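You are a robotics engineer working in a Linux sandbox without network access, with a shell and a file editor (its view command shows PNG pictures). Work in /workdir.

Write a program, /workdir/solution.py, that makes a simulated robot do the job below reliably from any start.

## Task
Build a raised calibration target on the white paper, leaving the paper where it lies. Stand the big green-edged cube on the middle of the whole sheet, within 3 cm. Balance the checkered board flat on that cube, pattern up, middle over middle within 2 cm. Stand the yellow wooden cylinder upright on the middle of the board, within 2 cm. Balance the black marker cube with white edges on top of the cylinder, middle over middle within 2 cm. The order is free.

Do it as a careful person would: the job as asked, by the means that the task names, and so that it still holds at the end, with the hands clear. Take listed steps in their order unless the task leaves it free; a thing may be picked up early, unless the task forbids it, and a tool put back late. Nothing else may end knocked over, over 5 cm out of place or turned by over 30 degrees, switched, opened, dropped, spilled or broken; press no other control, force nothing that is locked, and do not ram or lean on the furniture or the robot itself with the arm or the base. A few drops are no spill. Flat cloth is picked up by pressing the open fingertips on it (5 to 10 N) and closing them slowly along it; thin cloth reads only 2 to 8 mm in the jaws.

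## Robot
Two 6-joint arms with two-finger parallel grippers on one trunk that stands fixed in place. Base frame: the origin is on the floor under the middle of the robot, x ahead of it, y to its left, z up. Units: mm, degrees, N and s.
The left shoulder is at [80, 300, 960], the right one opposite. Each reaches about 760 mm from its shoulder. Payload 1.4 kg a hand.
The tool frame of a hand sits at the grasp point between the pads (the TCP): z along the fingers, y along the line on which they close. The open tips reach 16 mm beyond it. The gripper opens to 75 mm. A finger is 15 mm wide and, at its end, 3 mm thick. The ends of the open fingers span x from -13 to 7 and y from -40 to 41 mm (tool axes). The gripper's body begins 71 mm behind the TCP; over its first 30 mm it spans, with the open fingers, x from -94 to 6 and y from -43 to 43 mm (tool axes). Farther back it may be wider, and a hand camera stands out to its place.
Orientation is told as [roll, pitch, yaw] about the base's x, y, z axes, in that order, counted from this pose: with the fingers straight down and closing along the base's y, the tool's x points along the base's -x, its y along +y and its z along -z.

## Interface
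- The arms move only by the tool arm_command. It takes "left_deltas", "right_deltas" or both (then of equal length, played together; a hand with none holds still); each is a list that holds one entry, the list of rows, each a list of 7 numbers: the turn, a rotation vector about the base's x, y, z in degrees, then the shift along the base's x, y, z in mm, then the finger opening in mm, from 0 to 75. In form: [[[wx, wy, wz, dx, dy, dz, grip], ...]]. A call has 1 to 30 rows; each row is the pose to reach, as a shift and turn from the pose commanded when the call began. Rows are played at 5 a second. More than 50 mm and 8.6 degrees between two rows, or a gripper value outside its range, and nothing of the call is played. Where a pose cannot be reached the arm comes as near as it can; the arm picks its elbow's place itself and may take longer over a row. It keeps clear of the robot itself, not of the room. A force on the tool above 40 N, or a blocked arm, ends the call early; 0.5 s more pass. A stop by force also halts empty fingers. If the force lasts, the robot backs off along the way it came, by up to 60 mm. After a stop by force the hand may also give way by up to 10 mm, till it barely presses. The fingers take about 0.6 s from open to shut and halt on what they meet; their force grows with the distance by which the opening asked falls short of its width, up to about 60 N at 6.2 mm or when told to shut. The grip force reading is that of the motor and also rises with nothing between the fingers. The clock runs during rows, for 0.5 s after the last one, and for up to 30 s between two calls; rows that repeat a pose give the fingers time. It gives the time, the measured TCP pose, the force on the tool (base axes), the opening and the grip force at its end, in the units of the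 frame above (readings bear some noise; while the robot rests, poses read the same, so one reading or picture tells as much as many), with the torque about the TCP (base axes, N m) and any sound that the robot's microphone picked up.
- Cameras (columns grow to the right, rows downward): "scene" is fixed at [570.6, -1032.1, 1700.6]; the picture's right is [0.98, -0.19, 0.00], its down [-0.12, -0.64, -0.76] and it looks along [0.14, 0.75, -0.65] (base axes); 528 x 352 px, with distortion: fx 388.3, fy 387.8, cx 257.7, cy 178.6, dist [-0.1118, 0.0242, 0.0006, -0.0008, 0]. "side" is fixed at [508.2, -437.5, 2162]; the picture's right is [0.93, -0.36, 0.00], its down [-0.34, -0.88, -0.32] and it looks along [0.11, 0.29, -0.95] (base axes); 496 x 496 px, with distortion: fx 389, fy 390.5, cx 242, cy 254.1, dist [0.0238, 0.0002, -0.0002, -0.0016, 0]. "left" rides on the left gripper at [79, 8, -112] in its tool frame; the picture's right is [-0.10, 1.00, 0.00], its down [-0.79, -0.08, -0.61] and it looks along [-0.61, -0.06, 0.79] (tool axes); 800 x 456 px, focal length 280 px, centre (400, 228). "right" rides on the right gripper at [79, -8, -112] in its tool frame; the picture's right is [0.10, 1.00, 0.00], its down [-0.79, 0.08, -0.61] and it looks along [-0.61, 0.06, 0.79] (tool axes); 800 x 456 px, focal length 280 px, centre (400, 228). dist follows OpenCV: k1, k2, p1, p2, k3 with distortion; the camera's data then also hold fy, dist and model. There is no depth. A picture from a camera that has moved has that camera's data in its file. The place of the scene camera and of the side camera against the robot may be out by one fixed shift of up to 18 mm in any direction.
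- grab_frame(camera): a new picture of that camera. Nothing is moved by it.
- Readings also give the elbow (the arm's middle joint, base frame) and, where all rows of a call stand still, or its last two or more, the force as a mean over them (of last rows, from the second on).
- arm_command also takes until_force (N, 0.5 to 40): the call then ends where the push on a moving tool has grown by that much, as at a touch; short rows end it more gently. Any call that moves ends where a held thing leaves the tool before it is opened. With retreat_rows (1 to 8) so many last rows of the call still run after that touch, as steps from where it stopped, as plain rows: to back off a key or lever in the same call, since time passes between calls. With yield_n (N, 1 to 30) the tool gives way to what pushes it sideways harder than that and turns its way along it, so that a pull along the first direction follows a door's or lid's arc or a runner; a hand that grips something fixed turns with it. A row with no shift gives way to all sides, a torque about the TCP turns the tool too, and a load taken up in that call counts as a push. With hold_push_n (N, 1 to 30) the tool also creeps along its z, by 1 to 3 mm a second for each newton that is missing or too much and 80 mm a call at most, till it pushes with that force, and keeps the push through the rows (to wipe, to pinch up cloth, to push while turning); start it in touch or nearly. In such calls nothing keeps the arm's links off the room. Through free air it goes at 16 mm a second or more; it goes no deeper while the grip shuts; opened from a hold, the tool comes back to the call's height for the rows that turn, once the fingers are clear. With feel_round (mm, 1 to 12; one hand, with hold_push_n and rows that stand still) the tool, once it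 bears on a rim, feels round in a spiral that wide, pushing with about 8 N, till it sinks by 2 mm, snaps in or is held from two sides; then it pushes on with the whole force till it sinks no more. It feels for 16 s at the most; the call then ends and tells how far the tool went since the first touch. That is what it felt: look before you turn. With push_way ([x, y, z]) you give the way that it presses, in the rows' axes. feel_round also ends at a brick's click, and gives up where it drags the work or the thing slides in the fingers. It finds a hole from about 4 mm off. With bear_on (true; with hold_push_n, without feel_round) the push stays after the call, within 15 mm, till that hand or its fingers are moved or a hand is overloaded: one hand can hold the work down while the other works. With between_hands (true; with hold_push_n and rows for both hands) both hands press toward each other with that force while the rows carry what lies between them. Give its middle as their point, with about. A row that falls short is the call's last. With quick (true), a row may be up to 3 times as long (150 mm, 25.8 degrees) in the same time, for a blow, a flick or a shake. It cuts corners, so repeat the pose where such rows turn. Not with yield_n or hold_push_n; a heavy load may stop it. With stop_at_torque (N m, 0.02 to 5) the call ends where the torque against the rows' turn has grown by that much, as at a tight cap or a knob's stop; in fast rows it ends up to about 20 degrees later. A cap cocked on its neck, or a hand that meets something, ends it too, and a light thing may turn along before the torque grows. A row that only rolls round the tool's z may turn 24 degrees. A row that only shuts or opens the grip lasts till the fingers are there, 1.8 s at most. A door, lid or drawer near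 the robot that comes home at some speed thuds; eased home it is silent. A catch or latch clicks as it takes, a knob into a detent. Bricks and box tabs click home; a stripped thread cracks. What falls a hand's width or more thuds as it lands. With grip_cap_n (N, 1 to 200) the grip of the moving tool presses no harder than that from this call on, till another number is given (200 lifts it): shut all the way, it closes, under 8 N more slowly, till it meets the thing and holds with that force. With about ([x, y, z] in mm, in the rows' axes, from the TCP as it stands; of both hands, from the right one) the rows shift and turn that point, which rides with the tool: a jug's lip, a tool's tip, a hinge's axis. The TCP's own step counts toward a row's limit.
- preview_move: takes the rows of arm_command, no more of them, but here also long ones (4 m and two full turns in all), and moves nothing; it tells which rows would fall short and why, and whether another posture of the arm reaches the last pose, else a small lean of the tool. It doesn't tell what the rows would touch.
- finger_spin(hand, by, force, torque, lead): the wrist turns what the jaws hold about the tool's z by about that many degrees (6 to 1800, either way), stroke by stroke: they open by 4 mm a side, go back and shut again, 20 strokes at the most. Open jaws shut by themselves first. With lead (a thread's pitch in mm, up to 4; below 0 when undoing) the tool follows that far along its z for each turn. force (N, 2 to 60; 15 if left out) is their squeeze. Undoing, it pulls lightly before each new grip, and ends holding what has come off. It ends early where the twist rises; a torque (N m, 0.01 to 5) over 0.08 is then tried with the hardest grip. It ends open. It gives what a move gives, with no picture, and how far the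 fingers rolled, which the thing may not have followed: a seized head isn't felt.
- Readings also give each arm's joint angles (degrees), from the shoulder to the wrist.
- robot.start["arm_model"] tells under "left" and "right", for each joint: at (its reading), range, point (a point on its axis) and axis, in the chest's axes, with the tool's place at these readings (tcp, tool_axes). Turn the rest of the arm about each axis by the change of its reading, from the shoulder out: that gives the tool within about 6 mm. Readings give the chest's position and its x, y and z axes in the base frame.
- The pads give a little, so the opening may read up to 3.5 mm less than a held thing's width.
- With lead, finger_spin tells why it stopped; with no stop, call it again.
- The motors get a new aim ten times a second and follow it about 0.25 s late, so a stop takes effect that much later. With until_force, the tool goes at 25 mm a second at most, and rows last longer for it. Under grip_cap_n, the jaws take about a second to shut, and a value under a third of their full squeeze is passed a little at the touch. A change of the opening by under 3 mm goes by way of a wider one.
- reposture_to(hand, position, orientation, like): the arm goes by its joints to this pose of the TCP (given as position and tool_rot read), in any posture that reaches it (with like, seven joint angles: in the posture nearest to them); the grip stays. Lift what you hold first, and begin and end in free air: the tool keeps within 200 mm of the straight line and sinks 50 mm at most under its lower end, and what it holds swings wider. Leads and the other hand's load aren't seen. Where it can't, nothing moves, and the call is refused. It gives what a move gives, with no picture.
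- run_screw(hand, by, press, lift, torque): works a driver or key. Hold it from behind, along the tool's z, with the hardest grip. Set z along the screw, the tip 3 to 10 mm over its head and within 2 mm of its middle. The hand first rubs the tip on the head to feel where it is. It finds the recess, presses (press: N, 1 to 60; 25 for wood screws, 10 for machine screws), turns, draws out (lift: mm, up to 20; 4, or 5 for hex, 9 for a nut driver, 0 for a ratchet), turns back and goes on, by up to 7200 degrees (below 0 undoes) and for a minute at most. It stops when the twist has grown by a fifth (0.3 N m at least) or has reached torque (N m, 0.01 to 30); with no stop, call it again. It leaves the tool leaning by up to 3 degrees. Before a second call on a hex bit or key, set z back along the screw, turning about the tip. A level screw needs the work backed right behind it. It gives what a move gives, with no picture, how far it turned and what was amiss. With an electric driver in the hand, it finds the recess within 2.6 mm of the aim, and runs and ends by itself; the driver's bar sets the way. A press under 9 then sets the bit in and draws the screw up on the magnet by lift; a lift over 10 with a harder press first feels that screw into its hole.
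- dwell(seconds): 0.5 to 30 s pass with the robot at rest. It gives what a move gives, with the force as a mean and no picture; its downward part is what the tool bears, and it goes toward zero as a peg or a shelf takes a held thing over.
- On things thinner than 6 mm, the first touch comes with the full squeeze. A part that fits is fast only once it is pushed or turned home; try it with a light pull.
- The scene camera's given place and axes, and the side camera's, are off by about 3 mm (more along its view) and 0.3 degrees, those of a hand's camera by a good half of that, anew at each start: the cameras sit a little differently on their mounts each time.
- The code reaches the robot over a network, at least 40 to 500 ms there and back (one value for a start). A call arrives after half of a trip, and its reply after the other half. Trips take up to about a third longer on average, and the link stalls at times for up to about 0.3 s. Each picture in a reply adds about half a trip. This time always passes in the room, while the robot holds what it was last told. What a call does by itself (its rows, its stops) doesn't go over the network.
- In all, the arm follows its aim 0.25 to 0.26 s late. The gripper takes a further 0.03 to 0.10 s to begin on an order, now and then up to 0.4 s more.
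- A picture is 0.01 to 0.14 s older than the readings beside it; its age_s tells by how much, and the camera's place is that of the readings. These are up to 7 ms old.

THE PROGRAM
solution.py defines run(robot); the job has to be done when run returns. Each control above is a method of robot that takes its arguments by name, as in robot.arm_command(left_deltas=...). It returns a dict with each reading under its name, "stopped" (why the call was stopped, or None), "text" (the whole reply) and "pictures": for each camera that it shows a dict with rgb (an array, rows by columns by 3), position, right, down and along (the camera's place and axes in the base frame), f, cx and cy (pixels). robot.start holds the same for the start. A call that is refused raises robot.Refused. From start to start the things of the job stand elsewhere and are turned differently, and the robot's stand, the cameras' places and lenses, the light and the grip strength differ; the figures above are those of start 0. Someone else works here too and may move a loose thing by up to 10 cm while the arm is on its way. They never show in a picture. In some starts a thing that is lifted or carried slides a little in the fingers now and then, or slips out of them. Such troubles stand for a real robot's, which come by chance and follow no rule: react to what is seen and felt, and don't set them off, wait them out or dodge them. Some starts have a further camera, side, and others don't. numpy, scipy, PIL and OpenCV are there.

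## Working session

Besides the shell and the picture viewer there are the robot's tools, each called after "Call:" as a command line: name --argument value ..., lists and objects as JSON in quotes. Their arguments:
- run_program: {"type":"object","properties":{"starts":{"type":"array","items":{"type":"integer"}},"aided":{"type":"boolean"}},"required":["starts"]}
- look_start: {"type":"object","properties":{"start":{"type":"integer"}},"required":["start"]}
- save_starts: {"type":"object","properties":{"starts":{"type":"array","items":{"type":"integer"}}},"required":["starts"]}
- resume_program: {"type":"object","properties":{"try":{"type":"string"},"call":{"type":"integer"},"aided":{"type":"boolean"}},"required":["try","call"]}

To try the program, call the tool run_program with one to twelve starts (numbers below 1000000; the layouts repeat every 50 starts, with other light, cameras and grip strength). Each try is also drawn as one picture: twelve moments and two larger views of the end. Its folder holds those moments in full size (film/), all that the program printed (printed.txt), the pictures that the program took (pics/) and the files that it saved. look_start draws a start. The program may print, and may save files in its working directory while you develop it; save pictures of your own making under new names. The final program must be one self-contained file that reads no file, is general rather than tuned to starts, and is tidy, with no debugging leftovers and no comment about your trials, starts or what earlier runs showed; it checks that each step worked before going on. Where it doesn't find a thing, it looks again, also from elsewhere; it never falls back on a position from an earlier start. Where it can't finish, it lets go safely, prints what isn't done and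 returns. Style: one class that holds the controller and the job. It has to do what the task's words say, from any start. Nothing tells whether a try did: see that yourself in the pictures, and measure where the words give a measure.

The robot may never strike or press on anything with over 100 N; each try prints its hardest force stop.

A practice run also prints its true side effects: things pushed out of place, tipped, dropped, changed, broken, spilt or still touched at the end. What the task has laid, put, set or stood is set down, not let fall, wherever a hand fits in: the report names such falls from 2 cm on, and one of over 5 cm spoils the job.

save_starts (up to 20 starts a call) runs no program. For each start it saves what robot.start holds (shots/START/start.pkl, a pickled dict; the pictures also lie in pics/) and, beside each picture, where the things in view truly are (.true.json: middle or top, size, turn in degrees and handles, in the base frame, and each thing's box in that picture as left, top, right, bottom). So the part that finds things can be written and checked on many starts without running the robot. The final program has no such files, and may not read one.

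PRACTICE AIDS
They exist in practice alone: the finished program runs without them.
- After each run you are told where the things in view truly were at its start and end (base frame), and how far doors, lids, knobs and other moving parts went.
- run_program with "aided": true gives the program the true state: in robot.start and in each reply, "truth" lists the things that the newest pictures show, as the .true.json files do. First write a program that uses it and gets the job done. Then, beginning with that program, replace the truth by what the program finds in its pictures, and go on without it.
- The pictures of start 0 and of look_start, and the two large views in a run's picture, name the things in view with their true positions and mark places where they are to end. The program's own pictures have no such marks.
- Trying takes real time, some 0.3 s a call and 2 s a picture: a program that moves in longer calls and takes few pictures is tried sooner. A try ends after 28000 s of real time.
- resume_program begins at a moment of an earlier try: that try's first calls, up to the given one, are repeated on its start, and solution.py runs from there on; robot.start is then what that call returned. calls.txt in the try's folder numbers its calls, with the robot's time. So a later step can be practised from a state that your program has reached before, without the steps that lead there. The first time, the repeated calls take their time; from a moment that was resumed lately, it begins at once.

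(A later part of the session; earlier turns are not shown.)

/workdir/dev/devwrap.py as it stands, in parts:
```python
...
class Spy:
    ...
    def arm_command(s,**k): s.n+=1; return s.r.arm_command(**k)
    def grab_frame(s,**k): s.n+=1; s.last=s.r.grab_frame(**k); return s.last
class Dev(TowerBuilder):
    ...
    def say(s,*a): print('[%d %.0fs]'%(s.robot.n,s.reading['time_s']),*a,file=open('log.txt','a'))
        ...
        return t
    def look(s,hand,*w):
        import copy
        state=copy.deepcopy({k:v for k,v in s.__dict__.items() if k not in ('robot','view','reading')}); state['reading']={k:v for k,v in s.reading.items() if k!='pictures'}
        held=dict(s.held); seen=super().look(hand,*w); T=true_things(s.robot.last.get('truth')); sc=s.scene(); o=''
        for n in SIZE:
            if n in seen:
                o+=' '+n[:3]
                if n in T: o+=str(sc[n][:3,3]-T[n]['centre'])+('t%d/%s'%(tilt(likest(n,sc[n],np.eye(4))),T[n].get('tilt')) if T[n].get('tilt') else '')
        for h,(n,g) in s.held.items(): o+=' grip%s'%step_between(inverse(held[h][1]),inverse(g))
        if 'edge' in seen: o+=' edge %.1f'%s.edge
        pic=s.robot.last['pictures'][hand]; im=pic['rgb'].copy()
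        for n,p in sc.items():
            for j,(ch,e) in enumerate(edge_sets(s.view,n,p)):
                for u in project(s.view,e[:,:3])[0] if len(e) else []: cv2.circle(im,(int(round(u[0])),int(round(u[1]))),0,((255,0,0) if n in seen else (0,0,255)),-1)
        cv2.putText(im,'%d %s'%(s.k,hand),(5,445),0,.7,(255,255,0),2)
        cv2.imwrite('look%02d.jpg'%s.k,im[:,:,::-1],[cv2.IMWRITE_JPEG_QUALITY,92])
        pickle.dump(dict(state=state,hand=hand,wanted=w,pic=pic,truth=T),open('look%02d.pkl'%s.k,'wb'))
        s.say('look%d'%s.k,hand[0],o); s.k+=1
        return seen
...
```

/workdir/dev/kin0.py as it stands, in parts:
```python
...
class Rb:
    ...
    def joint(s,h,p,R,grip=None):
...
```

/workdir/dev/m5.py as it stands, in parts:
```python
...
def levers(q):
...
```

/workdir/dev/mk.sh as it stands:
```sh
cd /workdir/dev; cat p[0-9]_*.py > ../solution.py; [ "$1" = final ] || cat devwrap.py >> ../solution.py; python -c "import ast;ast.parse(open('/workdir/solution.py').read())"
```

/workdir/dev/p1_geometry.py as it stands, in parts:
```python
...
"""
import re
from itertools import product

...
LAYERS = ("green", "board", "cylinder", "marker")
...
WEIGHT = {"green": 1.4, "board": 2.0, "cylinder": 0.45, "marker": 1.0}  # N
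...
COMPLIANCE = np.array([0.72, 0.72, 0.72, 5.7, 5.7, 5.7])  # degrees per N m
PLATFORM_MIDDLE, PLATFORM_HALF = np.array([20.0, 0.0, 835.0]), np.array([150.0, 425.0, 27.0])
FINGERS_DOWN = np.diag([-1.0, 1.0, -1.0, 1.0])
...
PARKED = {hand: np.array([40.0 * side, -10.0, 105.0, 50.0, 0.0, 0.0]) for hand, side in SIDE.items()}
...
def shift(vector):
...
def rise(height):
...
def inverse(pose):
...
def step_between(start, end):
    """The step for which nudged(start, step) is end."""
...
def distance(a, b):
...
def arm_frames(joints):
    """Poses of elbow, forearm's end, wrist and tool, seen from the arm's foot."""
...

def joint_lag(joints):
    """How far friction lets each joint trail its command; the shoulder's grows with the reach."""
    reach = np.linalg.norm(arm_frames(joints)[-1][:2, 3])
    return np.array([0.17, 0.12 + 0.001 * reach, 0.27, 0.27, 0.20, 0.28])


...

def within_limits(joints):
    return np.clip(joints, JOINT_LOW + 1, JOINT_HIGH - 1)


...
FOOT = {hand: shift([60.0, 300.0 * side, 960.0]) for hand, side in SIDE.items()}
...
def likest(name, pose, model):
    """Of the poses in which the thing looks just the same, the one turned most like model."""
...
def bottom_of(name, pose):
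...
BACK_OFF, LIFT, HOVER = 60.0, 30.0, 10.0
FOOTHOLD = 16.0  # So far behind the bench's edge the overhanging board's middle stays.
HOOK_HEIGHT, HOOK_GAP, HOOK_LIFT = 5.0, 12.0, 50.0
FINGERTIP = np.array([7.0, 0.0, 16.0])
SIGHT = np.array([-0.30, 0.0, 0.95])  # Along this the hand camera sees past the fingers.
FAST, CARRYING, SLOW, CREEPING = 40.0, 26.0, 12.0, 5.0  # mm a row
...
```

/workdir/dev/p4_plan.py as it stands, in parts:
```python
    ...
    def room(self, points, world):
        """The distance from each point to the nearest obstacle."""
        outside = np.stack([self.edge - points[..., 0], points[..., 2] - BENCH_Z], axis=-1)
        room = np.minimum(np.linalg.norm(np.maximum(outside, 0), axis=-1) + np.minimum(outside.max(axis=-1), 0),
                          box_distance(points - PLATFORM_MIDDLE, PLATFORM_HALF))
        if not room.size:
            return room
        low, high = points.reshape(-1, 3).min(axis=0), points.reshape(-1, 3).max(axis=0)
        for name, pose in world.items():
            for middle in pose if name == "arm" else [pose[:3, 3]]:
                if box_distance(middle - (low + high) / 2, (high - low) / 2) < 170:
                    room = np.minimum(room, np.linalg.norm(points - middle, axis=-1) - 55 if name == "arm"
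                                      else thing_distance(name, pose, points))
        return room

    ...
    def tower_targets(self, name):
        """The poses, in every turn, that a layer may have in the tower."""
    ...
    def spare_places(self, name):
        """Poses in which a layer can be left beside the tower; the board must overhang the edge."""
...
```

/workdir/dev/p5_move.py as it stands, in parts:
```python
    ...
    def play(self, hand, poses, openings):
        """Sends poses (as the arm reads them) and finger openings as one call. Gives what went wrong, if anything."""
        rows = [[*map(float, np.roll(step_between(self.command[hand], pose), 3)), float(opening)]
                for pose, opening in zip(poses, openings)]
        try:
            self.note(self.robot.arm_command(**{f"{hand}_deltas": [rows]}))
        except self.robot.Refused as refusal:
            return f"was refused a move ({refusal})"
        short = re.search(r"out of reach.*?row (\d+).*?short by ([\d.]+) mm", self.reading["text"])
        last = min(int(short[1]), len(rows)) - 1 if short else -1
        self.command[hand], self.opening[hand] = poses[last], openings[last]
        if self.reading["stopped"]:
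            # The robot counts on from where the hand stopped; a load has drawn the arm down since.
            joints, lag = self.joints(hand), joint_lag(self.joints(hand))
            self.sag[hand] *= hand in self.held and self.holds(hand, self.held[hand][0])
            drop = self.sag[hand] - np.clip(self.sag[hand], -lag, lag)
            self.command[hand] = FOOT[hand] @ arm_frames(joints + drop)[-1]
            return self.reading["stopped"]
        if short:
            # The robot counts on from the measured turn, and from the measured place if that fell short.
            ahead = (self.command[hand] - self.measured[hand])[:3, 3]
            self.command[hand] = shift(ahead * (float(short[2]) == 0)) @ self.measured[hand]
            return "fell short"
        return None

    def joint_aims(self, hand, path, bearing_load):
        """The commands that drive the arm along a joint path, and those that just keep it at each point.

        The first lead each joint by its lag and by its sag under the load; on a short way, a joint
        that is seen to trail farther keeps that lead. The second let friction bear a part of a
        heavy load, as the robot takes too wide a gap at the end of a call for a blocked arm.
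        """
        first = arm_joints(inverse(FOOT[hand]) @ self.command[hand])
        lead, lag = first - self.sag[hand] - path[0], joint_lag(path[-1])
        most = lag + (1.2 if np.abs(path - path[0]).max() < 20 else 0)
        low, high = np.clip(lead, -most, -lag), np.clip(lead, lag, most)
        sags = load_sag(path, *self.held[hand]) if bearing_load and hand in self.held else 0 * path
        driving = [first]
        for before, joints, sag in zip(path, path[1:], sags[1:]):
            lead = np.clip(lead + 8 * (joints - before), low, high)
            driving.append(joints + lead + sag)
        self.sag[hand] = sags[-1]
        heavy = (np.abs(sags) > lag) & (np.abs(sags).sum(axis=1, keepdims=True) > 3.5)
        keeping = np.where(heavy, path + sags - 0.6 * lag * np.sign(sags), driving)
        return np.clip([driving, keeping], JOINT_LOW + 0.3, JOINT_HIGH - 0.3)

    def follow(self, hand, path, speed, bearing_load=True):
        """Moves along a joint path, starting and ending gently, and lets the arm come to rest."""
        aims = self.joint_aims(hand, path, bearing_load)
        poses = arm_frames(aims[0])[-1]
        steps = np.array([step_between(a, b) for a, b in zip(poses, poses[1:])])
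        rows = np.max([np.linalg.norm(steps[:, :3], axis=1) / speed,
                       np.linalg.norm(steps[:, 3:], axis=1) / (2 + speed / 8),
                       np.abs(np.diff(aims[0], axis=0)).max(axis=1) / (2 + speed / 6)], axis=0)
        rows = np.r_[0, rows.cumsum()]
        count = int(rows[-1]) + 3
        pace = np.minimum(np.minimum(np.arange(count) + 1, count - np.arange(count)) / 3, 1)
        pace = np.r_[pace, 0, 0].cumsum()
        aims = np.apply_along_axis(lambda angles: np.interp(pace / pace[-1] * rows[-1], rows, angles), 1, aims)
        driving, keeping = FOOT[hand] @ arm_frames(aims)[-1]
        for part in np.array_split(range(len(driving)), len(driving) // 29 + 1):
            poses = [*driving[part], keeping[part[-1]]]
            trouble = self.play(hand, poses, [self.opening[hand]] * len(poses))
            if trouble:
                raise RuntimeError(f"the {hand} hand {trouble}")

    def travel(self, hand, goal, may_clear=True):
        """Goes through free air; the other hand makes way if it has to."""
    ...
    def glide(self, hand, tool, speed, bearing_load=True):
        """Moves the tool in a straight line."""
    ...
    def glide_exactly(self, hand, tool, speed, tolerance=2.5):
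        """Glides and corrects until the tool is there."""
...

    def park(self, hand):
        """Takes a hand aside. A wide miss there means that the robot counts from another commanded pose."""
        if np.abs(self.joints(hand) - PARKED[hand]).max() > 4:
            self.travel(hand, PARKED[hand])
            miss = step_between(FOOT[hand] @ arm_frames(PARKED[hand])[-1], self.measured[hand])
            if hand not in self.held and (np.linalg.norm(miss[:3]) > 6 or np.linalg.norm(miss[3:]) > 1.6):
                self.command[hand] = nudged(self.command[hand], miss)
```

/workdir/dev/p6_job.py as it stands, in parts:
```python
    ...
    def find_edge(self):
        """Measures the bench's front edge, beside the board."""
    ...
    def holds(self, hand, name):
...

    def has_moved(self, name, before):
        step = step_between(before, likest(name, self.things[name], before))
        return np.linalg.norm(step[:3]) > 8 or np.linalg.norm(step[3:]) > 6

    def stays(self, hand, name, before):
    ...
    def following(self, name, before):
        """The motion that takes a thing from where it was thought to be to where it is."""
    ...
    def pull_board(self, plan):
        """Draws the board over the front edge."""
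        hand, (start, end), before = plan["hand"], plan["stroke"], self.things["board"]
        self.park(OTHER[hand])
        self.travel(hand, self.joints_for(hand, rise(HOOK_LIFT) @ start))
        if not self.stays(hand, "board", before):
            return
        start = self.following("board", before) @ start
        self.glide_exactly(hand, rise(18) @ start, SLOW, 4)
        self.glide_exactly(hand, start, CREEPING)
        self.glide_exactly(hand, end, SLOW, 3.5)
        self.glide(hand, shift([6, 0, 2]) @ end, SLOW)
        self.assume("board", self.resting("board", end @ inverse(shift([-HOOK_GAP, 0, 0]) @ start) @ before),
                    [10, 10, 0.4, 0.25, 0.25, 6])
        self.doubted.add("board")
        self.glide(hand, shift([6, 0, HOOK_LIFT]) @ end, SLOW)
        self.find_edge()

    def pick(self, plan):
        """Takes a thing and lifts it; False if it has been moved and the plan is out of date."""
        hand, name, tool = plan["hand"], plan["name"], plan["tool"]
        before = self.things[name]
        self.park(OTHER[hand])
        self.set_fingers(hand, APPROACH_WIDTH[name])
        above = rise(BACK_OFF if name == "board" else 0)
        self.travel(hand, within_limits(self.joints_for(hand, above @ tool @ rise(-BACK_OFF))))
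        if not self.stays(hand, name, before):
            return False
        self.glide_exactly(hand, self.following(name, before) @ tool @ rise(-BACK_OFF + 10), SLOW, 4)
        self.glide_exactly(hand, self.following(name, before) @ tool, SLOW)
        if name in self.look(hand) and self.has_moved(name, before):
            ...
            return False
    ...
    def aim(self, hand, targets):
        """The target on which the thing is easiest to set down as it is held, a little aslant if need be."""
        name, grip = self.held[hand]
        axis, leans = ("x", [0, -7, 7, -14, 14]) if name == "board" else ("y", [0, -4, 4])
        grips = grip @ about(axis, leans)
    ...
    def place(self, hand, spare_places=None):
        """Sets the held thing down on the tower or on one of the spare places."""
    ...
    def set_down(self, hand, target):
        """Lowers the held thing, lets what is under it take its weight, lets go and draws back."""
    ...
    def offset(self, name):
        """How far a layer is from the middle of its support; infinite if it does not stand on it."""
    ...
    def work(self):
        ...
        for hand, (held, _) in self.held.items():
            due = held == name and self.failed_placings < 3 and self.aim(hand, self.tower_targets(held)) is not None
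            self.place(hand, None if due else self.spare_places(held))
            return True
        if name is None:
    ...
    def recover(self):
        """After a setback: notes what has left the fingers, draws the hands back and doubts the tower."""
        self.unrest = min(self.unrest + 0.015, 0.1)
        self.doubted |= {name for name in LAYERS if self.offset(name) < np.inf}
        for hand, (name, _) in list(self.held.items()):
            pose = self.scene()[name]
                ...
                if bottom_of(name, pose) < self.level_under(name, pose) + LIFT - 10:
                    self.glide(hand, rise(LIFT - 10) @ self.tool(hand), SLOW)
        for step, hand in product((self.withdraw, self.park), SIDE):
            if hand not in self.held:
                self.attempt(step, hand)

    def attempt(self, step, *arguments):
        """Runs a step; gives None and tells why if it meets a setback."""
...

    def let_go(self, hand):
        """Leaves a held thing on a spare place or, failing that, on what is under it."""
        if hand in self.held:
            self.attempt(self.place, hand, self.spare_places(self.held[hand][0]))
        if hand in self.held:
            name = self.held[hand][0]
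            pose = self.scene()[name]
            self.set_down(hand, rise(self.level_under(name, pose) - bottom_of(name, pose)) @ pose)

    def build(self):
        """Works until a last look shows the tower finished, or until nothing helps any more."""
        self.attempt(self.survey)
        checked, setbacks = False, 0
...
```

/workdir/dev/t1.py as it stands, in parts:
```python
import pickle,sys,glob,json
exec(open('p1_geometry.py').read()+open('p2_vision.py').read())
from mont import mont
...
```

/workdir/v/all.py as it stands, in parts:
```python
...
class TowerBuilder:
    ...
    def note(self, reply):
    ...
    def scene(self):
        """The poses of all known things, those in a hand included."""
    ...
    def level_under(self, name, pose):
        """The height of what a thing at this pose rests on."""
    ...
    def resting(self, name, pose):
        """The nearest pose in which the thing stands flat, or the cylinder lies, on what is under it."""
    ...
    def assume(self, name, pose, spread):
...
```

```bash
cd /workdir/dev; cp -r p?_*.py old/ 2>/dev/null; python - <<'EOF'
def sub(f,a,b):
    s=open(f).read(); assert s.count(a)==1,(f,a,s.count(a)); open(f,'w').write(s.replace(a,b))
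g='p1_geometry.py'
s=open(g).read(); i=s.index('def joint_lag'); j=s.index('def within_limits')
open(g,'w').write(s[:i]+'''def levers(joints, point):
    """By how many metres a point of the tool frame rises for a radian of each joint."""
    up, down = ((arm_frames(joints[..., None, :] + step)[-1] @ shift(point))[..., 2, 3]
                for step in (np.eye(6), -np.eye(6)))
    return (up - down) / np.radians(2) / 1000


def joint_lag(joints):
    """How far friction lets each joint trail its command; it grows with the weight that the joint bears."""
    return IDLE_LAG + LAG_PER_LEVER * np.abs(levers(joints, HAND_MIDDLE))


def load_sag(joints, name, grip):
    """How far each joint must be sent on to bear a held thing's weight."""
    return COMPLIANCE * WEIGHT[name] * levers(joints, inverse(grip)[:3, 3])


'''+s[j:])
sub(g,'''PLATFORM_MIDDLE, PLATFORM_HALF =''','''IDLE_LAG = np.array([0.2, 0.0, 0.15, 0.2, 0.28, 0.27])
LAG_PER_LEVER = np.array([0.0, 1.7, 0.85, 2.5, 2.5, 0.0])
HAND_MIDDLE = np.array([-30.0, 0.0, -100.0])
ARM_BERTH = 100.0  # The radius of the room that is left to the other arm.
PLATFORM_MIDDLE, PLATFORM_HALF =''')
p='p4_plan.py'
sub(p,"(high - low) / 2) < 170:","(high - low) / 2) < 200:")
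sub(p,"axis=-1) - 55 if name","axis=-1) - ARM_BERTH if name")
m='p5_move.py'
s=open(m).read(); i=s.index('        short = re.search'); j=s.index('    def joint_aims')
open(m,'w').write(s[:i]+'''        self.command[hand], self.opening[hand] = poses[-1], openings[-1]
        trouble = self.reading["stopped"] or ("fell short" if "out of reach" in self.reading["text"] else None)
        if trouble:
            # The robot now counts on from about where the hand is; a load has drawn it down since.
            joints, lag = self.joints(hand), joint_lag(self.joints(hand))
            self.sag[hand] *= hand in self.held and self.holds(hand, self.held[hand][0])
            drop = self.sag[hand] - np.clip(self.sag[hand], -lag, lag)
            self.command[hand] = FOOT[hand] @ arm_frames(joints + drop)[-1]
            self.restate(hand, self.command[hand])
        return trouble

    def restate(self, hand, pose):
        """Commands a nearby pose outright, not as a step, so that robot and program agree on it again."""
        turn = Rotation.from_matrix((pose @ FINGERS_DOWN)[:3, :3]).as_euler("xyz", degrees=True)
        try:
            self.note(self.robot.reposture_to(hand=hand, position=pose[:3, 3].tolist(), orientation=turn.tolist(),
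                                              like=list(self.reading[f"{hand}_joint angles"])))
        except self.robot.Refused:
            return
        self.command[hand] = self.measured[hand] if self.reading["stopped"] else pose

'''+s[j:])
sub(m,"path + sags - 0.6 * lag * np.sign(sags)","path + sags - 0.9 * lag * np.sign(sags)")
sub(m,'''            if trouble:
                raise RuntimeError(f"the {hand} hand {trouble}")

    def travel''','''            if trouble and "blocked" in trouble and hand in self.held:
                # Sag under a load can pass for a block; the arm is free if it gets there after all.
                self.restate(hand, driving[part[-1]])
                trouble = trouble if distance(self.measured[hand], poses[-1]) > 45 else None
            if trouble:
                raise RuntimeError(f"the {hand} hand {trouble}")

    def travel''')
s=open(m).read(); i=s.index('    def park')
open(m,'w').write(s[:i]+'''    def park(self, hand):
        if np.abs(self.joints(hand) - PARKED[hand]).max() > 4:
            self.travel(hand, PARKED[hand])
''')
sub(g,"import re\n","")
j='p6_job.py'
sub(j,'''    def has_moved(self, name, before):
        step = step_between(before, likest(name, self.things[name], before))
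        return np.linalg.norm(step[:3]) > 8 or np.linalg.norm(step[3:]) > 6
''','''    def has_moved(self, name, before, tolerance=8):
        step = step_between(before, likest(name, self.things[name], before))
        return max(np.linalg.norm(step[:3]), 1.3 * np.linalg.norm(step[3:])) > tolerance
''')
s=open(j).read(); a=s.index('        start = self.following("board", before) @ start'); b=s.index('    def pick(')
open(j,'w').write(s[:a]+'''        start, before = self.following("board", before) @ start, self.things["board"]
        self.glide_exactly(hand, rise(18) @ start, SLOW, 4)
        self.glide_exactly(hand, start, CREEPING)
        if "board" not in self.look(hand, "board") or not self.has_moved("board", before, 12):
            hooked = inverse(start @ shift([HOOK_GAP, 0, 0])) @ before
            for tool in [shift([LAST_PULL, 0, 0]) @ end] * (distance(start, end) > 2 * LAST_PULL) + [end]:
                self.glide_exactly(hand, tool, SLOW, 3.5)
                expected = self.resting("board", tool @ hooked)
                self.assume("board", expected, [10, 10, 0.4, 0.25, 0.25, 6])
                if "board" not in self.look(hand, "board") or self.has_moved("board", expected, 20):
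                    break
        self.doubted.add("board")
        unhooked = shift([6, 0, 2]) @ self.tool(hand)
        self.glide(hand, unhooked, SLOW)
        self.glide(hand, rise(HOOK_LIFT) @ unhooked, SLOW)
        self.find_edge()

'''+s[b:])
sub(g,"HOOK_HEIGHT, HOOK_GAP, HOOK_LIFT = 5.0, 12.0, 50.0\n","HOOK_HEIGHT, HOOK_GAP, HOOK_LIFT = 5.0, 12.0, 50.0\nLAST_PULL = 40.0  # With so much of the pull left, the board is looked at again.\n")
sub(j,'''[0, -7, 7, -14, 14]) if''','''[0, -7, 7, -14, 14, -21, 21]) if''')
sub(j,'''            due = held == name and self.failed_placings < 3 and self.aim(hand, self.tower_targets(held)) is not None
            self.place(hand, None if due else self.spare_places(held))
''','''            spare_places = self.spare_places(held)
            due = held == name and self.aim(hand, self.tower_targets(held)) is not None
            regrip = self.failed_placings > 2 and self.aim(hand, spare_places) is not None
            self.place(hand, None if due and not regrip else spare_places)
''')
sub(j,'''        """After a setback: notes what has left the fingers, draws the hands back and doubts the tower."""
        self.unrest = min(self.unrest + 0.015, 0.1)
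        self.doubted |= {name for name in LAYERS if self.offset(name) < np.inf}
''','''        """After a setback: notes what has left the fingers, draws the hands back and doubts the tower."""
        self.unrest = min(self.unrest + 0.015, 0.1)
''')
sub(j,'''                    self.glide(hand, rise(LIFT - 10) @ self.tool(hand), SLOW)
''','''                    self.glide(hand, rise(LIFT - 10) @ self.tool(hand), SLOW)
        if not self.held:
            self.doubted |= {name for name in LAYERS if self.offset(name) < np.inf}
''')
s=open(j).read(); a=s.index('    def let_go('); b=s.index('    def build(')
open(j,'w').write(s[:a]+'''    def let_go(self, hand):
        """Leaves a held thing on a spare place or, failing that, on what is under it well behind the edge."""
        if hand in self.held:
            self.attempt(self.place, hand, self.spare_places(self.held[hand][0]))
        if hand in self.held:
            name, grip = self.held[hand]
            pose = self.scene()[name]
            pose[0, 3] = max(pose[0, 3], self.edge + 2 * FOOTHOLD)
            self.glide_exactly(hand, pose @ grip, SLOW, 8)
            self.set_down(hand, rise(self.level_under(name, pose) - bottom_of(name, pose)) @ pose)

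'''+s[b:])
sub('devwrap.py',"    def grab_frame(s,**k)","    def reposture_to(s,**k): s.n+=1; return s.r.reposture_to(**k)\n    def grab_frame(s,**k)")
sub('devwrap.py',"    def look(s,hand,*w):","    def restate(s,hand,pose):\n        t=s.reading['time_s']; m=s.measured[hand]; super().restate(hand,pose); s.say('RESTATE',hand,'dt %.1f'%(s.reading['time_s']-t),'moved',step_between(m,s.measured[hand]),'dev',step_between(s.measured[hand],pose),s.reading['stopped'])\n    def look(s,hand,*w):")
EOF
sh mk.sh; python t5.py 2>&1 | cut -c1-260
```

```text
0  | gre 1.06 l p52 h4 z1061 z949 | pull 1.04 r p25 z1036 | boa 0.93 l p75 h-60 z1091 z1059 | cyl 1.04 r p64 h-40 z1061 z1048 | mar 1.05 l p68 h-5 z1091 z1121 1.3s
1  | gre 1.06 l p56 h-42 z1036 z933 | pull 1.04 r p18 z1036 | boa 0.99 l p83 h-75 z1061 z1014 | cyl 1.05 r p56 h0 z1036 z1065 | mar 1.05 r p68 h11 z1040 z1121 0.9s
2  | gre 1.06 l p52 h10 z1061 z938 | pull 1.04 r p18 z1036 | boa 0.99 l p83 h-75 z1091 z1014 | cyl 1.04 r p64 h31 z1036 z1078 | mar 1.05 l p68 h11 z1091 z1156 0.8s
3  | gre 1.06 l p52 h29 z1061 z923 | pull 1.04 r p21 z1036 | boa 0.99 l p83 h-75 z1091 z1014 | cyl 1.04 r p64 h0 z1061 z1078 | mar 1.05 l p68 h-11 z1091 z1121 1.0s
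4  | gre 1.06 l p52 h43 z1061 z948 | pull 1.04 r p10 z1036 | boa 0.99 l p83 h-75 z1091 z1014 | cyl 1.04 r p64 h56 z1036 z1078 | mar* 1.06 l p32 h-43 z1036 z925 ->[469.   5.] | mar 1.05 l p68 h0 z1000 z1156 3.2s
5  | gre 1.06 l p48 h-71 z1036 z948 | pull 1.04 r p10 z1036 | boa 0.91 l p76 h-90 z1091 z984 | cyl 0.97 r p64 h7 z1036 z1053 | mar 1.05 r p56 h0 z1049 z1121 0.9s
6  | gre 1.06 l p56 h-18 z1036 z973 | pull 1.04 r p12 z1061 | boa 0.99 l p83 h-75 z1036 z1014 | cyl 1.05 r p56 h8 z1036 z1036 | mar 1.05 l p68 h-23 z1061 z1091 1.0s
7  | gre 0.79 l p59 h-29 z1036 z950 | pull 1.04 r p40 z1038 | boa 0.95 l p83 h-60 z1061 z1014 | cyl* 0.58 r p68 h24 z1036 z952 ->[569. -40.] | cyl 1.08 l p76 h0 z1091 z1066 | mar* 1.06 l p32 h-40 z1021 z925 ->[569. 230.] | mar 1.06 l p80 h0 z1000 z1164 3.7s
8  | gre 1.06 l p52 h-43 z1036 z928 | pull 1.04 r p18 z1036 | boa 0.99 l p83 h-75 z1091 z1014 | cyl 1.04 r p64 h0 z1036 z1078 | mar 1.05 r p68 h40 z1044 z1119 0.7s
9  | gre 1.06 l p52 h-6 z1036 z927 | pull 1.04 r p10 z1036 | boa 0.99 l p83 h-75 z1091 z1059 | cyl 1.04 r p64 h48 z1036 z1048 | mar 1.05 l p68 h12 z1091 z1121 0.9s
10  | gre 1.06 l p48 h-38 z1036 z937 | pull 1.04 r p21 z1036 | boa 0.88 l p69 h-75 z1061 z1014 | cyl 1.04 r p64 h0 z1036 z1048 | mar 1.05 r p56 h-21 z1044 z1121 0.8s
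11  | gre 1.06 l p52 h-65 z1036 z948 | pull 1.04 r p46 z1039 | boa 0.99 l p83 h-75 z1061 z1014 | cyl 1.04 r p64 h15 z1036 z1078 | mar 1.05 l p68 h-26 z1091 z1121 0.8s
12  | gre 1.06 l p52 h-40 z1036 z939 | pull 1.04 r p10 z1036 | boa 0.99 l p83 h-75 z1061 z1014 | cyl 1.04 r p64 h48 z1036 z1078 | mar 1.05 l p68 h-9 z1091 z1156 0.9s
13  | gre 1.06 l p48 h-91 z1036 z978 | pull 1.04 r p12 z1036 | boa 0.99 l p83 h-90 z1061 z1014 | cyl 1.10 r p52 h-32 z1061 z1036 | mar 1.05 r p56 h-9 z1043 z1121 1.0s
14  | gre 1.06 l p52 h11 z1061 z933 | pull 1.04 r p30 z1037 | boa 0.93 l p75 h-60 z1061 z1014 | cyl 1.04 r p64 h-48 z1061 z1111 | mar 1.05 l p68 h5 z1091 z1121 1.0s
15  | gre 1.06 l p52 h-9 z1036 z937 | pull 1.04 r p21 z1037 | boa 0.99 l p83 h-75 z1061 z1014 | cyl 1.04 r p64 h-32 z1061 z1078 | mar 1.05 l p68 h26 z1091 z1156 1.0s
16  | gre* 1.06 l p32 h20 z1036 z926 ->[469. 140.] | gre 1.06 r p44 h36 z1061 z978 | pull 1.04 r p12 z961 | boa 0.99 l p83 h-75 z1091 z984 | cyl 1.07 r p56 h0 z1036 z1066 | mar 1.05 r p64 h-14 z1070 z1121 2.0s
17  | gre 0.99 r p59 h83 z1061 z990 | pull 1.04 r p12 z958 | boa 0.99 l p83 h-75 z1036 z1014 | cyl 1.07 r p56 h-55 z1061 z1066 | mar 1.05 r p64 h-7 z1040 z1121 1.0s
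18  | gre 0.91 l p59 h43 z1061 z959 | pull 1.04 r p30 z1037 | boa 0.99 l p83 h-75 z1061 z1014 | cyl 1.07 r p56 h8 z1036 z1066 | mar 1.06 r p59 h29 z1040 z1129 0.9s
19  | gre* 0.65 l p32 h-15 z1036 z924 ->[569. 140.] | gre 0.65 r p59 h35 z1036 z963 | pull 1.04 r p37 z963 | boa 0.93 l p76 h-45 z1091 z1014 | cyl* 1.04 r p64 h0 z1036 z955 ->[ 569. -265.] | cyl 1.09 r p76 h0 z941 z1066 | mar 1.07 r p84 h19 z1051 z1121 3.2s
20  | gre 1.06 l p48 h-31 z1036 z936 | pull 1.04 r p12 z1036 | boa 0.88 l p69 h-45 z1061 z1014 | cyl 0.76 r p64 h15 z1036 z1044 | mar 1.05 l p64 h-29 z1061 z1121 1.2s
21  | gre 1.06 l p36 h-17 z1036 z928 | pull 1.04 r p10 z1036 | boa 0.97 l p83 h-90 z1061 z984 | cyl 1.05 r p59 h16 z1036 z1078 | mar 1.05 l p52 h13 z1061 z1119 1.2s
22  | gre 1.06 l p44 h2 z1061 z950 | pull 1.04 r p10 z1036 | boa 0.99 l p83 h-75 z1061 z1014 | cyl* 1.09 r p44 h16 z1036 z939 ->[ 469. -130.] | cyl 1.10 l p56 h-23 z1061 z1036 | mar 1.05 l p59 h-6 z1040 z1121 5.1s
23  | gre 1.06 l p52 h-57 z1036 z923 | pull 1.04 r p15 z1036 | boa 0.99 l p83 h-75 z1036 z1014 | cyl 1.04 r p64 h0 z1036 z1048 | mar 1.05 l p68 h-27 z1061 z1091 0.9s
24  | gre 1.04 l p56 h34 z1061 z926 | pull 1.04 r p25 z1061 | boa 0.99 l p83 h-75 z1091 z1014 | cyl 1.05 r p56 h64 z1036 z1065 | mar 0.87 l p68 h-42 z1061 z1154 1.4s
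25  | gre 1.06 l p48 h38 z1061 z923 | pull 1.04 r p30 z1037 | boa 0.99 l p83 h-75 z1091 z1014 | cyl 1.04 l p64 h-23 z1101 z1078 | mar 1.05 l p64 h2 z1044 z1121 1.0s
26  | gre 1.06 l p48 h-6 z1061 z927 | pull 1.04 r p10 z1036 | boa 0.88 l p69 h-75 z1091 z963 | cyl 1.10 r p52 h32 z1036 z1066 | mar 1.05 r p56 h18 z1043 z1121 0.9s
27  | gre 1.06 l p48 h26 z1061 z954 | pull 1.04 r p25 z1037 | boa 0.99 l p83 h-75 z1061 z1014 | cyl 1.04 l p64 h-40 z996 z1048 | mar 1.05 l p64 h-33 z1044 z1121 0.9s
28  | gre 1.06 l p52 h-28 z1036 z930 | pull 1.04 r p27 z1037 | boa 0.99 l p83 h-75 z1091 z984 | cyl 1.04 r p64 h7 z1036 z1048 | mar 1.05 l p68 h15 z1091 z1156 1.0s
29  | gre 1.06 l p52 h-1 z1061 z1011 | pull 0.93 r p34 z1038 | boa 0.99 l p83 h-75 z1061 z1014 | cyl 1.04 r p64 h-15 z1061 z1048 | mar 1.05 l p64 h-24 z1061 z1119 0.9s
```

Call:
run_program --starts '[10,60,50,51,52,6,9,11,12,14,15,23]' --aided true

```text
start 10: the program ran to its end; ended at 321 s after 150 calls; force stops 0; side effects: none; picture: runs/019_start10/film.png
truly, at the start (base frame, mm): test cube middle [433.0, 304.0, 890.0], turned 52.0 degrees; workbench top top [714.0, -80.0, 860.0], turned -90.0 degrees; calibration board middle [499.0, -292.0, 869.0], turned -90.0 degrees; wooden cylinder middle [739.0, -200.0, 895.0], turned 17.0 degrees; marker cube middle [405.0, -62.0, 885.0], turned 69.0 degrees; test cube middle [637.0, -400.0, 880.0], turned -90.0 degrees; paper sheet middle [580.0, -30.0, 860.0], its own corners [[477.0, 113.0, 860.0], [467.0, -166.0, 861.0], [683.0, -173.0, 860.0], [693.0, 106.0, 861.0]], 100% lying open
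truly, at the end (base frame, mm): test cube middle [580.0, -32.0, 890.0], turned -16.0 degrees; workbench top top [714.0, -80.0, 860.0], turned -90.0 degrees; calibration board middle [581.0, -33.0, 929.0], turned -89.0 degrees; wooden cylinder middle [581.0, -31.0, 973.0], turned 81.0 degrees; marker cube middle [582.0, -28.0, 1033.0], turned 122.0 degrees; test cube middle [637.0, -400.0, 880.0], turned -90.0 degrees
truly, parts that move: clear button slides from 0 (shut) to 3 (open) mm: -0 at the start, -0 to -0 on the way, -0 at the end
offsets [0.8 2.  2.1 2.2]

start 60: the program ran to its end; ended at 296 s after 130 calls; force stops 0; side effects: none; picture: runs/019_start60/film.png
truly, at the start (base frame, mm): test cube middle [435.0, 307.0, 890.0], turned 50.0 degrees; workbench top top [714.0, -80.0, 860.0], turned -90.0 degrees; calibration board middle [499.0, -292.0, 869.0], turned -90.0 degrees; wooden cylinder middle [739.0, -200.0, 895.0], turned 17.0 degrees; marker cube middle [405.0, -62.0, 885.0], turned 69.0 degrees; test cube middle [637.0, -400.0, 880.0], turned -90.0 degrees; paper sheet middle [580.0, -30.0, 860.0], its own corners [[477.0, 113.0, 860.0], [467.0, -166.0, 861.0], [683.0, -173.0, 860.0], [693.0, 106.0, 861.0]], 100% lying open
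truly, at the end (base frame, mm): test cube middle [581.0, -33.0, 890.0], turned -59.0 degrees; workbench top top [714.0, -80.0, 860.0], turned -90.0 degrees; calibration board middle [582.0, -35.0, 929.0], turned -98.0 degrees; wooden cylinder middle [582.0, -33.0, 973.0], turned 81.0 degrees; marker cube middle [584.0, -31.0, 1033.0], turned 121.0 degrees; test cube middle [637.0, -400.0, 880.0], turned -90.0 degrees
truly, parts that move: clear button slides from 0 (shut) to 3 (open) mm: -0 at the start, -0 to -0 on the way, -0 at the end; capture button slides from 0 (shut) to 3 (open) mm: -0 at the start, -0 to -0 on the way, -0 at the end
offsets [2.8 2.1 2.2 2. ]

start 50: the program ran to its end; ended at 292 s after 126 calls; force stops 0; side effects: none; picture: runs/019_start50/film.png
truly, at the start (base frame, mm): test cube middle [418.0, 218.0, 890.0], turned 4.0 degrees; workbench top top [764.0, -30.0, 860.0], turned -90.0 degrees; calibration board middle [426.0, -257.0, 869.0], turned -90.0 degrees; wooden cylinder middle [550.0, -310.0, 895.0], turned -117.0 degrees; marker cube middle [437.0, -31.0, 885.0], turned -5.0 degrees; test cube middle [673.0, -350.0, 880.0], turned -90.0 degrees; paper sheet middle [630.0, 20.0, 860.0], its own corners [[527.0, 163.0, 860.0], [517.0, -116.0, 861.0], [733.0, -123.0, 860.0], [743.0, 156.0, 861.0]], 100% lying open
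truly, at the end (base frame, mm): test cube middle [620.0, 30.0, 890.0], turned 42.0 degrees; workbench top top [764.0, -30.0, 860.0], turned -90.0 degrees; calibration board middle [622.0, 31.0, 929.0], turned -95.0 degrees; wooden cylinder middle [620.0, 28.0, 973.0], turned -149.0 degrees; marker cube middle [623.0, 28.0, 1033.0], turned -8.0 degrees; test cube middle [673.0, -350.0, 880.0], turned -90.0 degrees
offsets [14.3  1.5  2.3  1.7]

start 51: the program ran to its end; ended at 300 s after 140 calls; force stops 0; side effects: none; picture: runs/019_start51/film.png
truly, at the start (base frame, mm): test cube middle [600.0, 204.0, 890.0], turned 48.0 degrees; workbench top top [764.0, -80.0, 860.0], turned -90.0 degrees; calibration board middle [481.0, -282.0, 869.0], turned -90.0 degrees; wooden cylinder middle [666.0, -239.0, 895.0], turned 23.0 degrees; marker cube middle [413.0, 80.0, 885.0], turned -168.0 degrees; test cube middle [664.0, -400.0, 880.0], turned -90.0 degrees; paper sheet middle [630.0, -30.0, 860.0], its own corners [[527.0, 113.0, 860.0], [517.0, -166.0, 861.0], [733.0, -173.0, 860.0], [743.0, 106.0, 861.0]], 100% lying open
truly, at the end (base frame, mm): test cube middle [635.0, -35.0, 890.0], turned 58.0 degrees; workbench top top [764.0, -80.0, 860.0], turned -90.0 degrees; calibration board middle [634.0, -35.0, 929.0], turned -1.0 degrees; wooden cylinder middle [632.0, -37.0, 973.0], turned 8.0 degrees; marker cube middle [635.0, -35.0, 1033.0], turned -157.0 degrees; test cube middle [664.0, -400.0, 880.0], turned -90.0 degrees
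offsets [5.2 1.6 1.3 3. ]

start 52: the program ran to its end; ended at 296 s after 129 calls; force stops 0; side effects: none; picture: runs/019_start52/film.png
truly, at the start (base frame, mm): test cube middle [483.0, 290.0, 890.0], turned 101.0 degrees; workbench top top [764.0, -30.0, 860.0], turned -90.0 degrees; calibration board middle [481.0, -319.0, 869.0], turned -90.0 degrees; wooden cylinder middle [653.0, -178.0, 895.0], turned 151.0 degrees; marker cube middle [479.0, 11.0, 885.0], turned -169.0 degrees; test cube middle [667.0, -350.0, 880.0], turned -90.0 degrees; paper sheet middle [630.0, 20.0, 860.0], its own corners [[527.0, 163.0, 860.0], [517.0, -116.0, 861.0], [733.0, -123.0, 860.0], [743.0, 156.0, 861.0]], 100% lying open
truly, at the end (base frame, mm): test cube middle [635.0, 16.0, 890.0], turned 59.0 degrees; workbench top top [764.0, -30.0, 860.0], turned -90.0 degrees; calibration board middle [635.0, 16.0, 929.0], turned -88.0 degrees; wooden cylinder middle [633.0, 16.0, 973.0], turned -145.0 degrees; marker cube middle [636.0, 16.0, 1033.0], turned 148.0 degrees; test cube middle [667.0, -350.0, 880.0], turned -90.0 degrees
offsets [4.9 0.7 0.7 1.7]

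start 6: the program ran to its end; ended at 308 s after 133 calls; force stops 0; side effects: none; picture: runs/019_start6/film.png
truly, at the start (base frame, mm): test cube middle [528.0, 220.0, 890.0], turned -108.0 degrees; workbench top top [764.0, -80.0, 860.0], turned -90.0 degrees; calibration board middle [444.0, -370.0, 869.0], turned -90.0 degrees; wooden cylinder middle [561.0, -341.0, 895.0], turned -126.0 degrees; marker cube middle [414.0, 159.0, 885.0], turned -23.0 degrees; test cube middle [670.0, -400.0, 880.0], turned -90.0 degrees; paper sheet middle [630.0, -30.0, 860.0], its own corners [[527.0, 113.0, 860.0], [517.0, -166.0, 861.0], [733.0, -173.0, 860.0], [743.0, 106.0, 861.0]], 100% lying open
truly, at the end (base frame, mm): test cube middle [633.0, -31.0, 890.0], turned -121.0 degrees; workbench top top [764.0, -80.0, 860.0], turned -90.0 degrees; calibration board middle [630.0, -31.0, 929.0], turned -1.0 degrees; wooden cylinder middle [628.0, -31.0, 973.0], turned -53.0 degrees; marker cube middle [630.0, -32.0, 1033.0], turned -33.0 degrees; test cube middle [670.0, -400.0, 880.0], turned -90.0 degrees
Setback: the right hand is held up.
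offsets [0.7 1.3 0.5 0.7]

start 9: the program ran to its end; ended at 277 s after 123 calls; force stops 0; side effects: none; picture: runs/019_start9/film.png
truly, at the start (base frame, mm): test cube middle [585.0, 303.0, 890.0], turned 84.0 degrees; workbench top top [764.0, -30.0, 860.0], turned -90.0 degrees; calibration board middle [420.0, -353.0, 869.0], turned -90.0 degrees; wooden cylinder middle [549.0, -250.0, 895.0], turned 114.0 degrees; marker cube middle [403.0, -25.0, 885.0], turned -78.0 degrees; test cube middle [667.0, -350.0, 880.0], turned -90.0 degrees; paper sheet middle [630.0, 20.0, 860.0], its own corners [[527.0, 163.0, 860.0], [517.0, -116.0, 861.0], [733.0, -123.0, 860.0], [743.0, 156.0, 861.0]], 100% lying open
truly, at the end (base frame, mm): test cube middle [636.0, 15.0, 890.0], turned 57.0 degrees; workbench top top [764.0, -30.0, 860.0], turned -90.0 degrees; calibration board middle [635.0, 15.0, 929.0], turned -80.0 degrees; wooden cylinder middle [634.0, 13.0, 973.0], turned 74.0 degrees; marker cube middle [637.0, 12.0, 1033.0], turned -106.0 degrees; test cube middle [667.0, -350.0, 880.0], turned -90.0 degrees
offsets [5.6 0.5 2.4 3. ]

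start 11: the program ran to its end; ended at 324 s after 142 calls; force stops 0; side effects: none; picture: runs/019_start11/film.png
truly, at the start (base frame, mm): test cube middle [597.0, 205.0, 890.0], turned -65.0 degrees; workbench top top [764.0, -30.0, 860.0], turned -90.0 degrees; calibration board middle [614.0, -288.0, 869.0], turned -90.0 degrees; wooden cylinder middle [657.0, -149.0, 895.0], turned -86.0 degrees; marker cube middle [436.0, 105.0, 885.0], turned 154.0 degrees; test cube middle [714.0, -373.0, 880.0], turned -90.0 degrees; paper sheet middle [630.0, 20.0, 860.0], its own corners [[527.0, 163.0, 860.0], [517.0, -116.0, 861.0], [733.0, -123.0, 860.0], [743.0, 156.0, 861.0]], 100% lying open
truly, at the end (base frame, mm): test cube middle [637.0, 18.0, 890.0], turned -27.0 degrees; workbench top top [764.0, -30.0, 860.0], turned -90.0 degrees; calibration board middle [635.0, 17.0, 929.0], turned 7.0 degrees; wooden cylinder middle [636.0, 16.0, 973.0], turned -120.0 degrees; marker cube middle [641.0, 16.0, 1033.0], turned 157.0 degrees
offsets [4.5 2.1 2.8 5. ]

start 12: the program ran to its end; ended at 275 s after 123 calls; force stops 0; side effects: none; picture: runs/019_start12/film.png
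truly, at the start (base frame, mm): test cube middle [455.0, 260.0, 890.0], turned -130.0 degrees; workbench top top [764.0, -30.0, 860.0], turned -90.0 degrees; calibration board middle [442.0, -366.0, 869.0], turned -90.0 degrees; wooden cylinder middle [685.0, -256.0, 895.0], turned 73.0 degrees; marker cube middle [476.0, -1.0, 885.0], turned 171.0 degrees; test cube middle [666.0, -350.0, 880.0], turned -90.0 degrees; paper sheet middle [630.0, 20.0, 860.0], its own corners [[527.0, 163.0, 860.0], [517.0, -116.0, 861.0], [733.0, -123.0, 860.0], [743.0, 156.0, 861.0]], 100% lying open
truly, at the end (base frame, mm): test cube middle [636.0, 17.0, 890.0], turned -121.0 degrees; workbench top top [764.0, -30.0, 860.0], turned -90.0 degrees; calibration board middle [636.0, 16.0, 929.0], turned -89.0 degrees; wooden cylinder middle [636.0, 18.0, 973.0], turned 137.0 degrees; marker cube middle [637.0, 17.0, 1033.0], turned 140.0 degrees; test cube middle [666.0, -350.0, 880.0], turned -90.0 degrees
offsets [6.5 1.9 2.7 0.4]

start 14: the program ran to its end; ended at 328 s after 145 calls; force stops 0; side effects: none; picture: runs/019_start14/film.png
truly, at the start (base frame, mm): test cube middle [521.0, 372.0, 890.0], turned 11.0 degrees; workbench top top [764.0, -30.0, 860.0], turned -90.0 degrees; calibration board middle [543.0, -305.0, 869.0], turned -90.0 degrees; wooden cylinder middle [619.0, -175.0, 895.0], turned 162.0 degrees; marker cube middle [408.0, -23.0, 885.0], turned -84.0 degrees; test cube middle [676.0, -350.0, 880.0], turned -90.0 degrees; paper sheet middle [630.0, 20.0, 860.0], its own corners [[527.0, 163.0, 860.0], [517.0, -116.0, 861.0], [733.0, -123.0, 860.0], [743.0, 156.0, 861.0]], 100% lying open
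truly, at the end (base frame, mm): test cube middle [637.0, 17.0, 890.0], turned -23.0 degrees; workbench top top [764.0, -30.0, 860.0], turned -90.0 degrees; calibration board middle [638.0, 19.0, 929.0], turned -88.0 degrees; wooden cylinder middle [638.0, 19.0, 973.0], turned -118.0 degrees; marker cube middle [640.0, 18.0, 1033.0], turned -154.0 degrees; test cube middle [676.0, -350.0, 880.0], turned -90.0 degrees
offsets [5.8 1.2 1.9 2.2]

start 15: the program ran to its end; ended at 310 s after 142 calls; force stops 0; side effects: none; picture: runs/019_start15/film.png
truly, at the start (base frame, mm): test cube middle [488.0, 375.0, 890.0], turned -99.0 degrees; workbench top top [764.0, -30.0, 860.0], turned -90.0 degrees; calibration board middle [499.0, -348.0, 869.0], turned -90.0 degrees; wooden cylinder middle [690.0, -227.0, 895.0], turned -162.0 degrees; marker cube middle [426.0, 20.0, 885.0], turned -64.0 degrees; test cube middle [679.0, -350.0, 880.0], turned -90.0 degrees; paper sheet middle [630.0, 20.0, 860.0], its own corners [[527.0, 163.0, 860.0], [517.0, -116.0, 861.0], [733.0, -123.0, 860.0], [743.0, 156.0, 861.0]], 100% lying open
truly, at the end (base frame, mm): test cube middle [632.0, 17.0, 890.0], turned -122.0 degrees; workbench top top [764.0, -30.0, 860.0], turned -90.0 degrees; calibration board middle [631.0, 17.0, 929.0], turned -72.0 degrees; wooden cylinder middle [630.0, 16.0, 973.0], turned -177.0 degrees; marker cube middle [632.0, 15.0, 1033.0], turned -130.0 degrees; test cube middle [679.0, -350.0, 880.0], turned -90.0 degrees
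offsets [2.6 1.1 1.3 1.3]

start 23: the program ran to its end; ended at 283 s after 123 calls; force stops 0; side effects: none; picture: runs/019_start23/film.png
truly, at the start (base frame, mm): test cube middle [525.0, 258.0, 890.0], turned 123.0 degrees; workbench top top [764.0, -30.0, 860.0], turned -90.0 degrees; calibration board middle [452.0, -330.0, 869.0], turned -90.0 degrees; wooden cylinder middle [591.0, -295.0, 895.0], turned -68.0 degrees; marker cube middle [426.0, 172.0, 885.0], turned -117.0 degrees; test cube middle [651.0, -350.0, 880.0], turned -90.0 degrees; paper sheet middle [630.0, 20.0, 860.0], its own corners [[527.0, 163.0, 860.0], [517.0, -116.0, 861.0], [733.0, -123.0, 860.0], [743.0, 156.0, 861.0]], 100% lying open
truly, at the end (base frame, mm): test cube middle [630.0, 18.0, 890.0], turned 131.0 degrees; workbench top top [764.0, -30.0, 860.0], turned -90.0 degrees; calibration board middle [631.0, 18.0, 929.0], turned -1.0 degrees; wooden cylinder middle [633.0, 18.0, 973.0], turned -101.0 degrees; marker cube middle [634.0, 18.0, 1033.0], turned -115.0 degrees; test cube middle [651.0, -350.0, 880.0], turned -90.0 degrees
offsets [2.4 0.6 3.7 0.1]
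```

```bash
cd /workdir/runs; grep -H -E "TROUBLE|RESTATE|Setback" 019_*/log.txt | cut -c1-230; for d in 019_*; do echo $d $(grep PLAN $d/log.txt | awk '{print substr($4,1,3) "-" $5 "-" substr($6,1,1)}'); done; cd ../dev; python m3.py '019_*' | cut -c1-250 | tail -14
```

```text
019_start10/log.txt:[93 200s] RESTATE left dt 0.7 moved [-1.4 -0.6 -0.2 -0.1 -0.1 -0.1] dev [ 2.9 -2.6 15.2 -2.7 -1.9 -0. ] None
019_start10/log.txt:[93 200s] TROUBLE stopped in row 14 (left hand): the arm was blocked; the commanded pose is now the measured one 14 []
019_start10/log.txt:[94 201s] RESTATE left dt 0.9 moved [ 2.7 -0.2  6.  -0.7 -0.8  0.2] dev [ 3.3 -6.5 47.9 -6.7 -4.  -0.1] None
019_start6/log.txt:[47 106s] Setback the right hand is held up
019_start60/log.txt:[70 163s] RESTATE left dt 0.9 moved [-0.8 -0.5  0.1  0.  -0.1 -0.1] dev [ 1.9 -2.5 15.7 -3.  -1.5  0. ] None
019_start60/log.txt:[70 163s] TROUBLE stopped in row 14 (left hand): the arm was blocked; the commanded pose is now the measured one 14 []
019_start60/log.txt:[71 164s] RESTATE left dt 0.9 moved [ 1.8 -0.1  4.2 -0.7 -0.2  0.1] dev [ 2.7 -5.6 46.9 -6.6 -3.  -0.1] None
019_start10 gre-direct-l boa-pull-r boa-pull-r boa-pull-r boa-direct-l cyl-direct-r mar-direct-r
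019_start11 gre-direct-l boa-pull-r boa-pull-r boa-direct-l cyl-direct-r mar-direct-l
019_start12 gre-direct-l boa-pull-r boa-direct-l cyl-direct-r mar-direct-l
019_start14 gre-direct-l boa-pull-r boa-pull-r boa-direct-l cyl-direct-r mar-direct-l
019_start15 gre-direct-l boa-pull-r boa-pull-r boa-pull-r boa-direct-l cyl-direct-r mar-direct-l
019_start23 gre-direct-l boa-pull-r boa-direct-l cyl-direct-r mar-direct-l
019_start50 gre-direct-l boa-pull-r boa-direct-l cyl-direct-r mar-direct-l
019_start51 gre-direct-l boa-pull-r boa-pull-r boa-direct-l cyl-direct-r mar-direct-r
019_start52 gre-direct-l boa-pull-r boa-direct-l cyl-direct-r mar-direct-l
019_start6 gre-direct-l boa-pull-r boa-pull-r boa-direct-l cyl-direct-r mar-direct-l
019_start60 gre-direct-l boa-pull-r boa-direct-l cyl-direct-r mar-direct-r
019_start9 gre-direct-l boa-pull-r boa-direct-l cyl-direct-r mar-direct-l
019_start12 68 board [-0.7  1.1 -7.5  0.2  1.4  0.3] q [-15.  41. 114. -67. -42. -84.] q-goal [0.  0.3 0.4 0.6 0.2 0.3] a-q [-0.2 -0.4 -0.6 -3.3  0.1 -0.6] sag [ 0.  -0.9 -0.6 -3.2  0.  -0.6] tail [-0.9  4.8 -7.4  2.6  0.9  0. ]
019_start23 93 cylinder [ -3.   -2.1 -11.4  -0.7   1.4   0.2] q [29. 47. 50. 21.  1.  4.] q-goal [-0.1  0.   1.4  0.2  0.3  0.1] a-q [ 0.  -1.2 -1.  -1.2 -0.3 -0.2] sag [ 0.  -0.2 -0.1 -0.5  0.   0. ] tail [-0.  -2.   7.3 -5.3  0.   0. ]
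019_start23 111 marker [-1.   0.5  7.4 -0.2 -0.5  0.1] q [-27.  36.  61.  12.   3.  -2.] q-goal [-0.  -0.5 -0.5  0.5  0.2  0.1] a-q [-0.2 -0.9  0.6 -2.2  0.1  0.2] sag [ 0.  -0.4 -0.3 -1.2  0.  -0. ] tail [-0.  -1.   6.5 -5.4  0.   0. ]Traceback (most recent call last):
  File "/workdir/dev/m3.py", line 9, in <module>
    if np.linalg.norm(d[:3])>7: print(f.split('/')[-2],m['n'],n,d,'q',e.round(),'q-goal',m['q']-e,'a-q',m['a']-m['q'],'sag',m['sag'],'tail',e-m['path'][-6])
                                                                                                                                              ~~~~~~~~~^^^^
IndexError: index -6 is out of bounds for axis 0 with size 2
```

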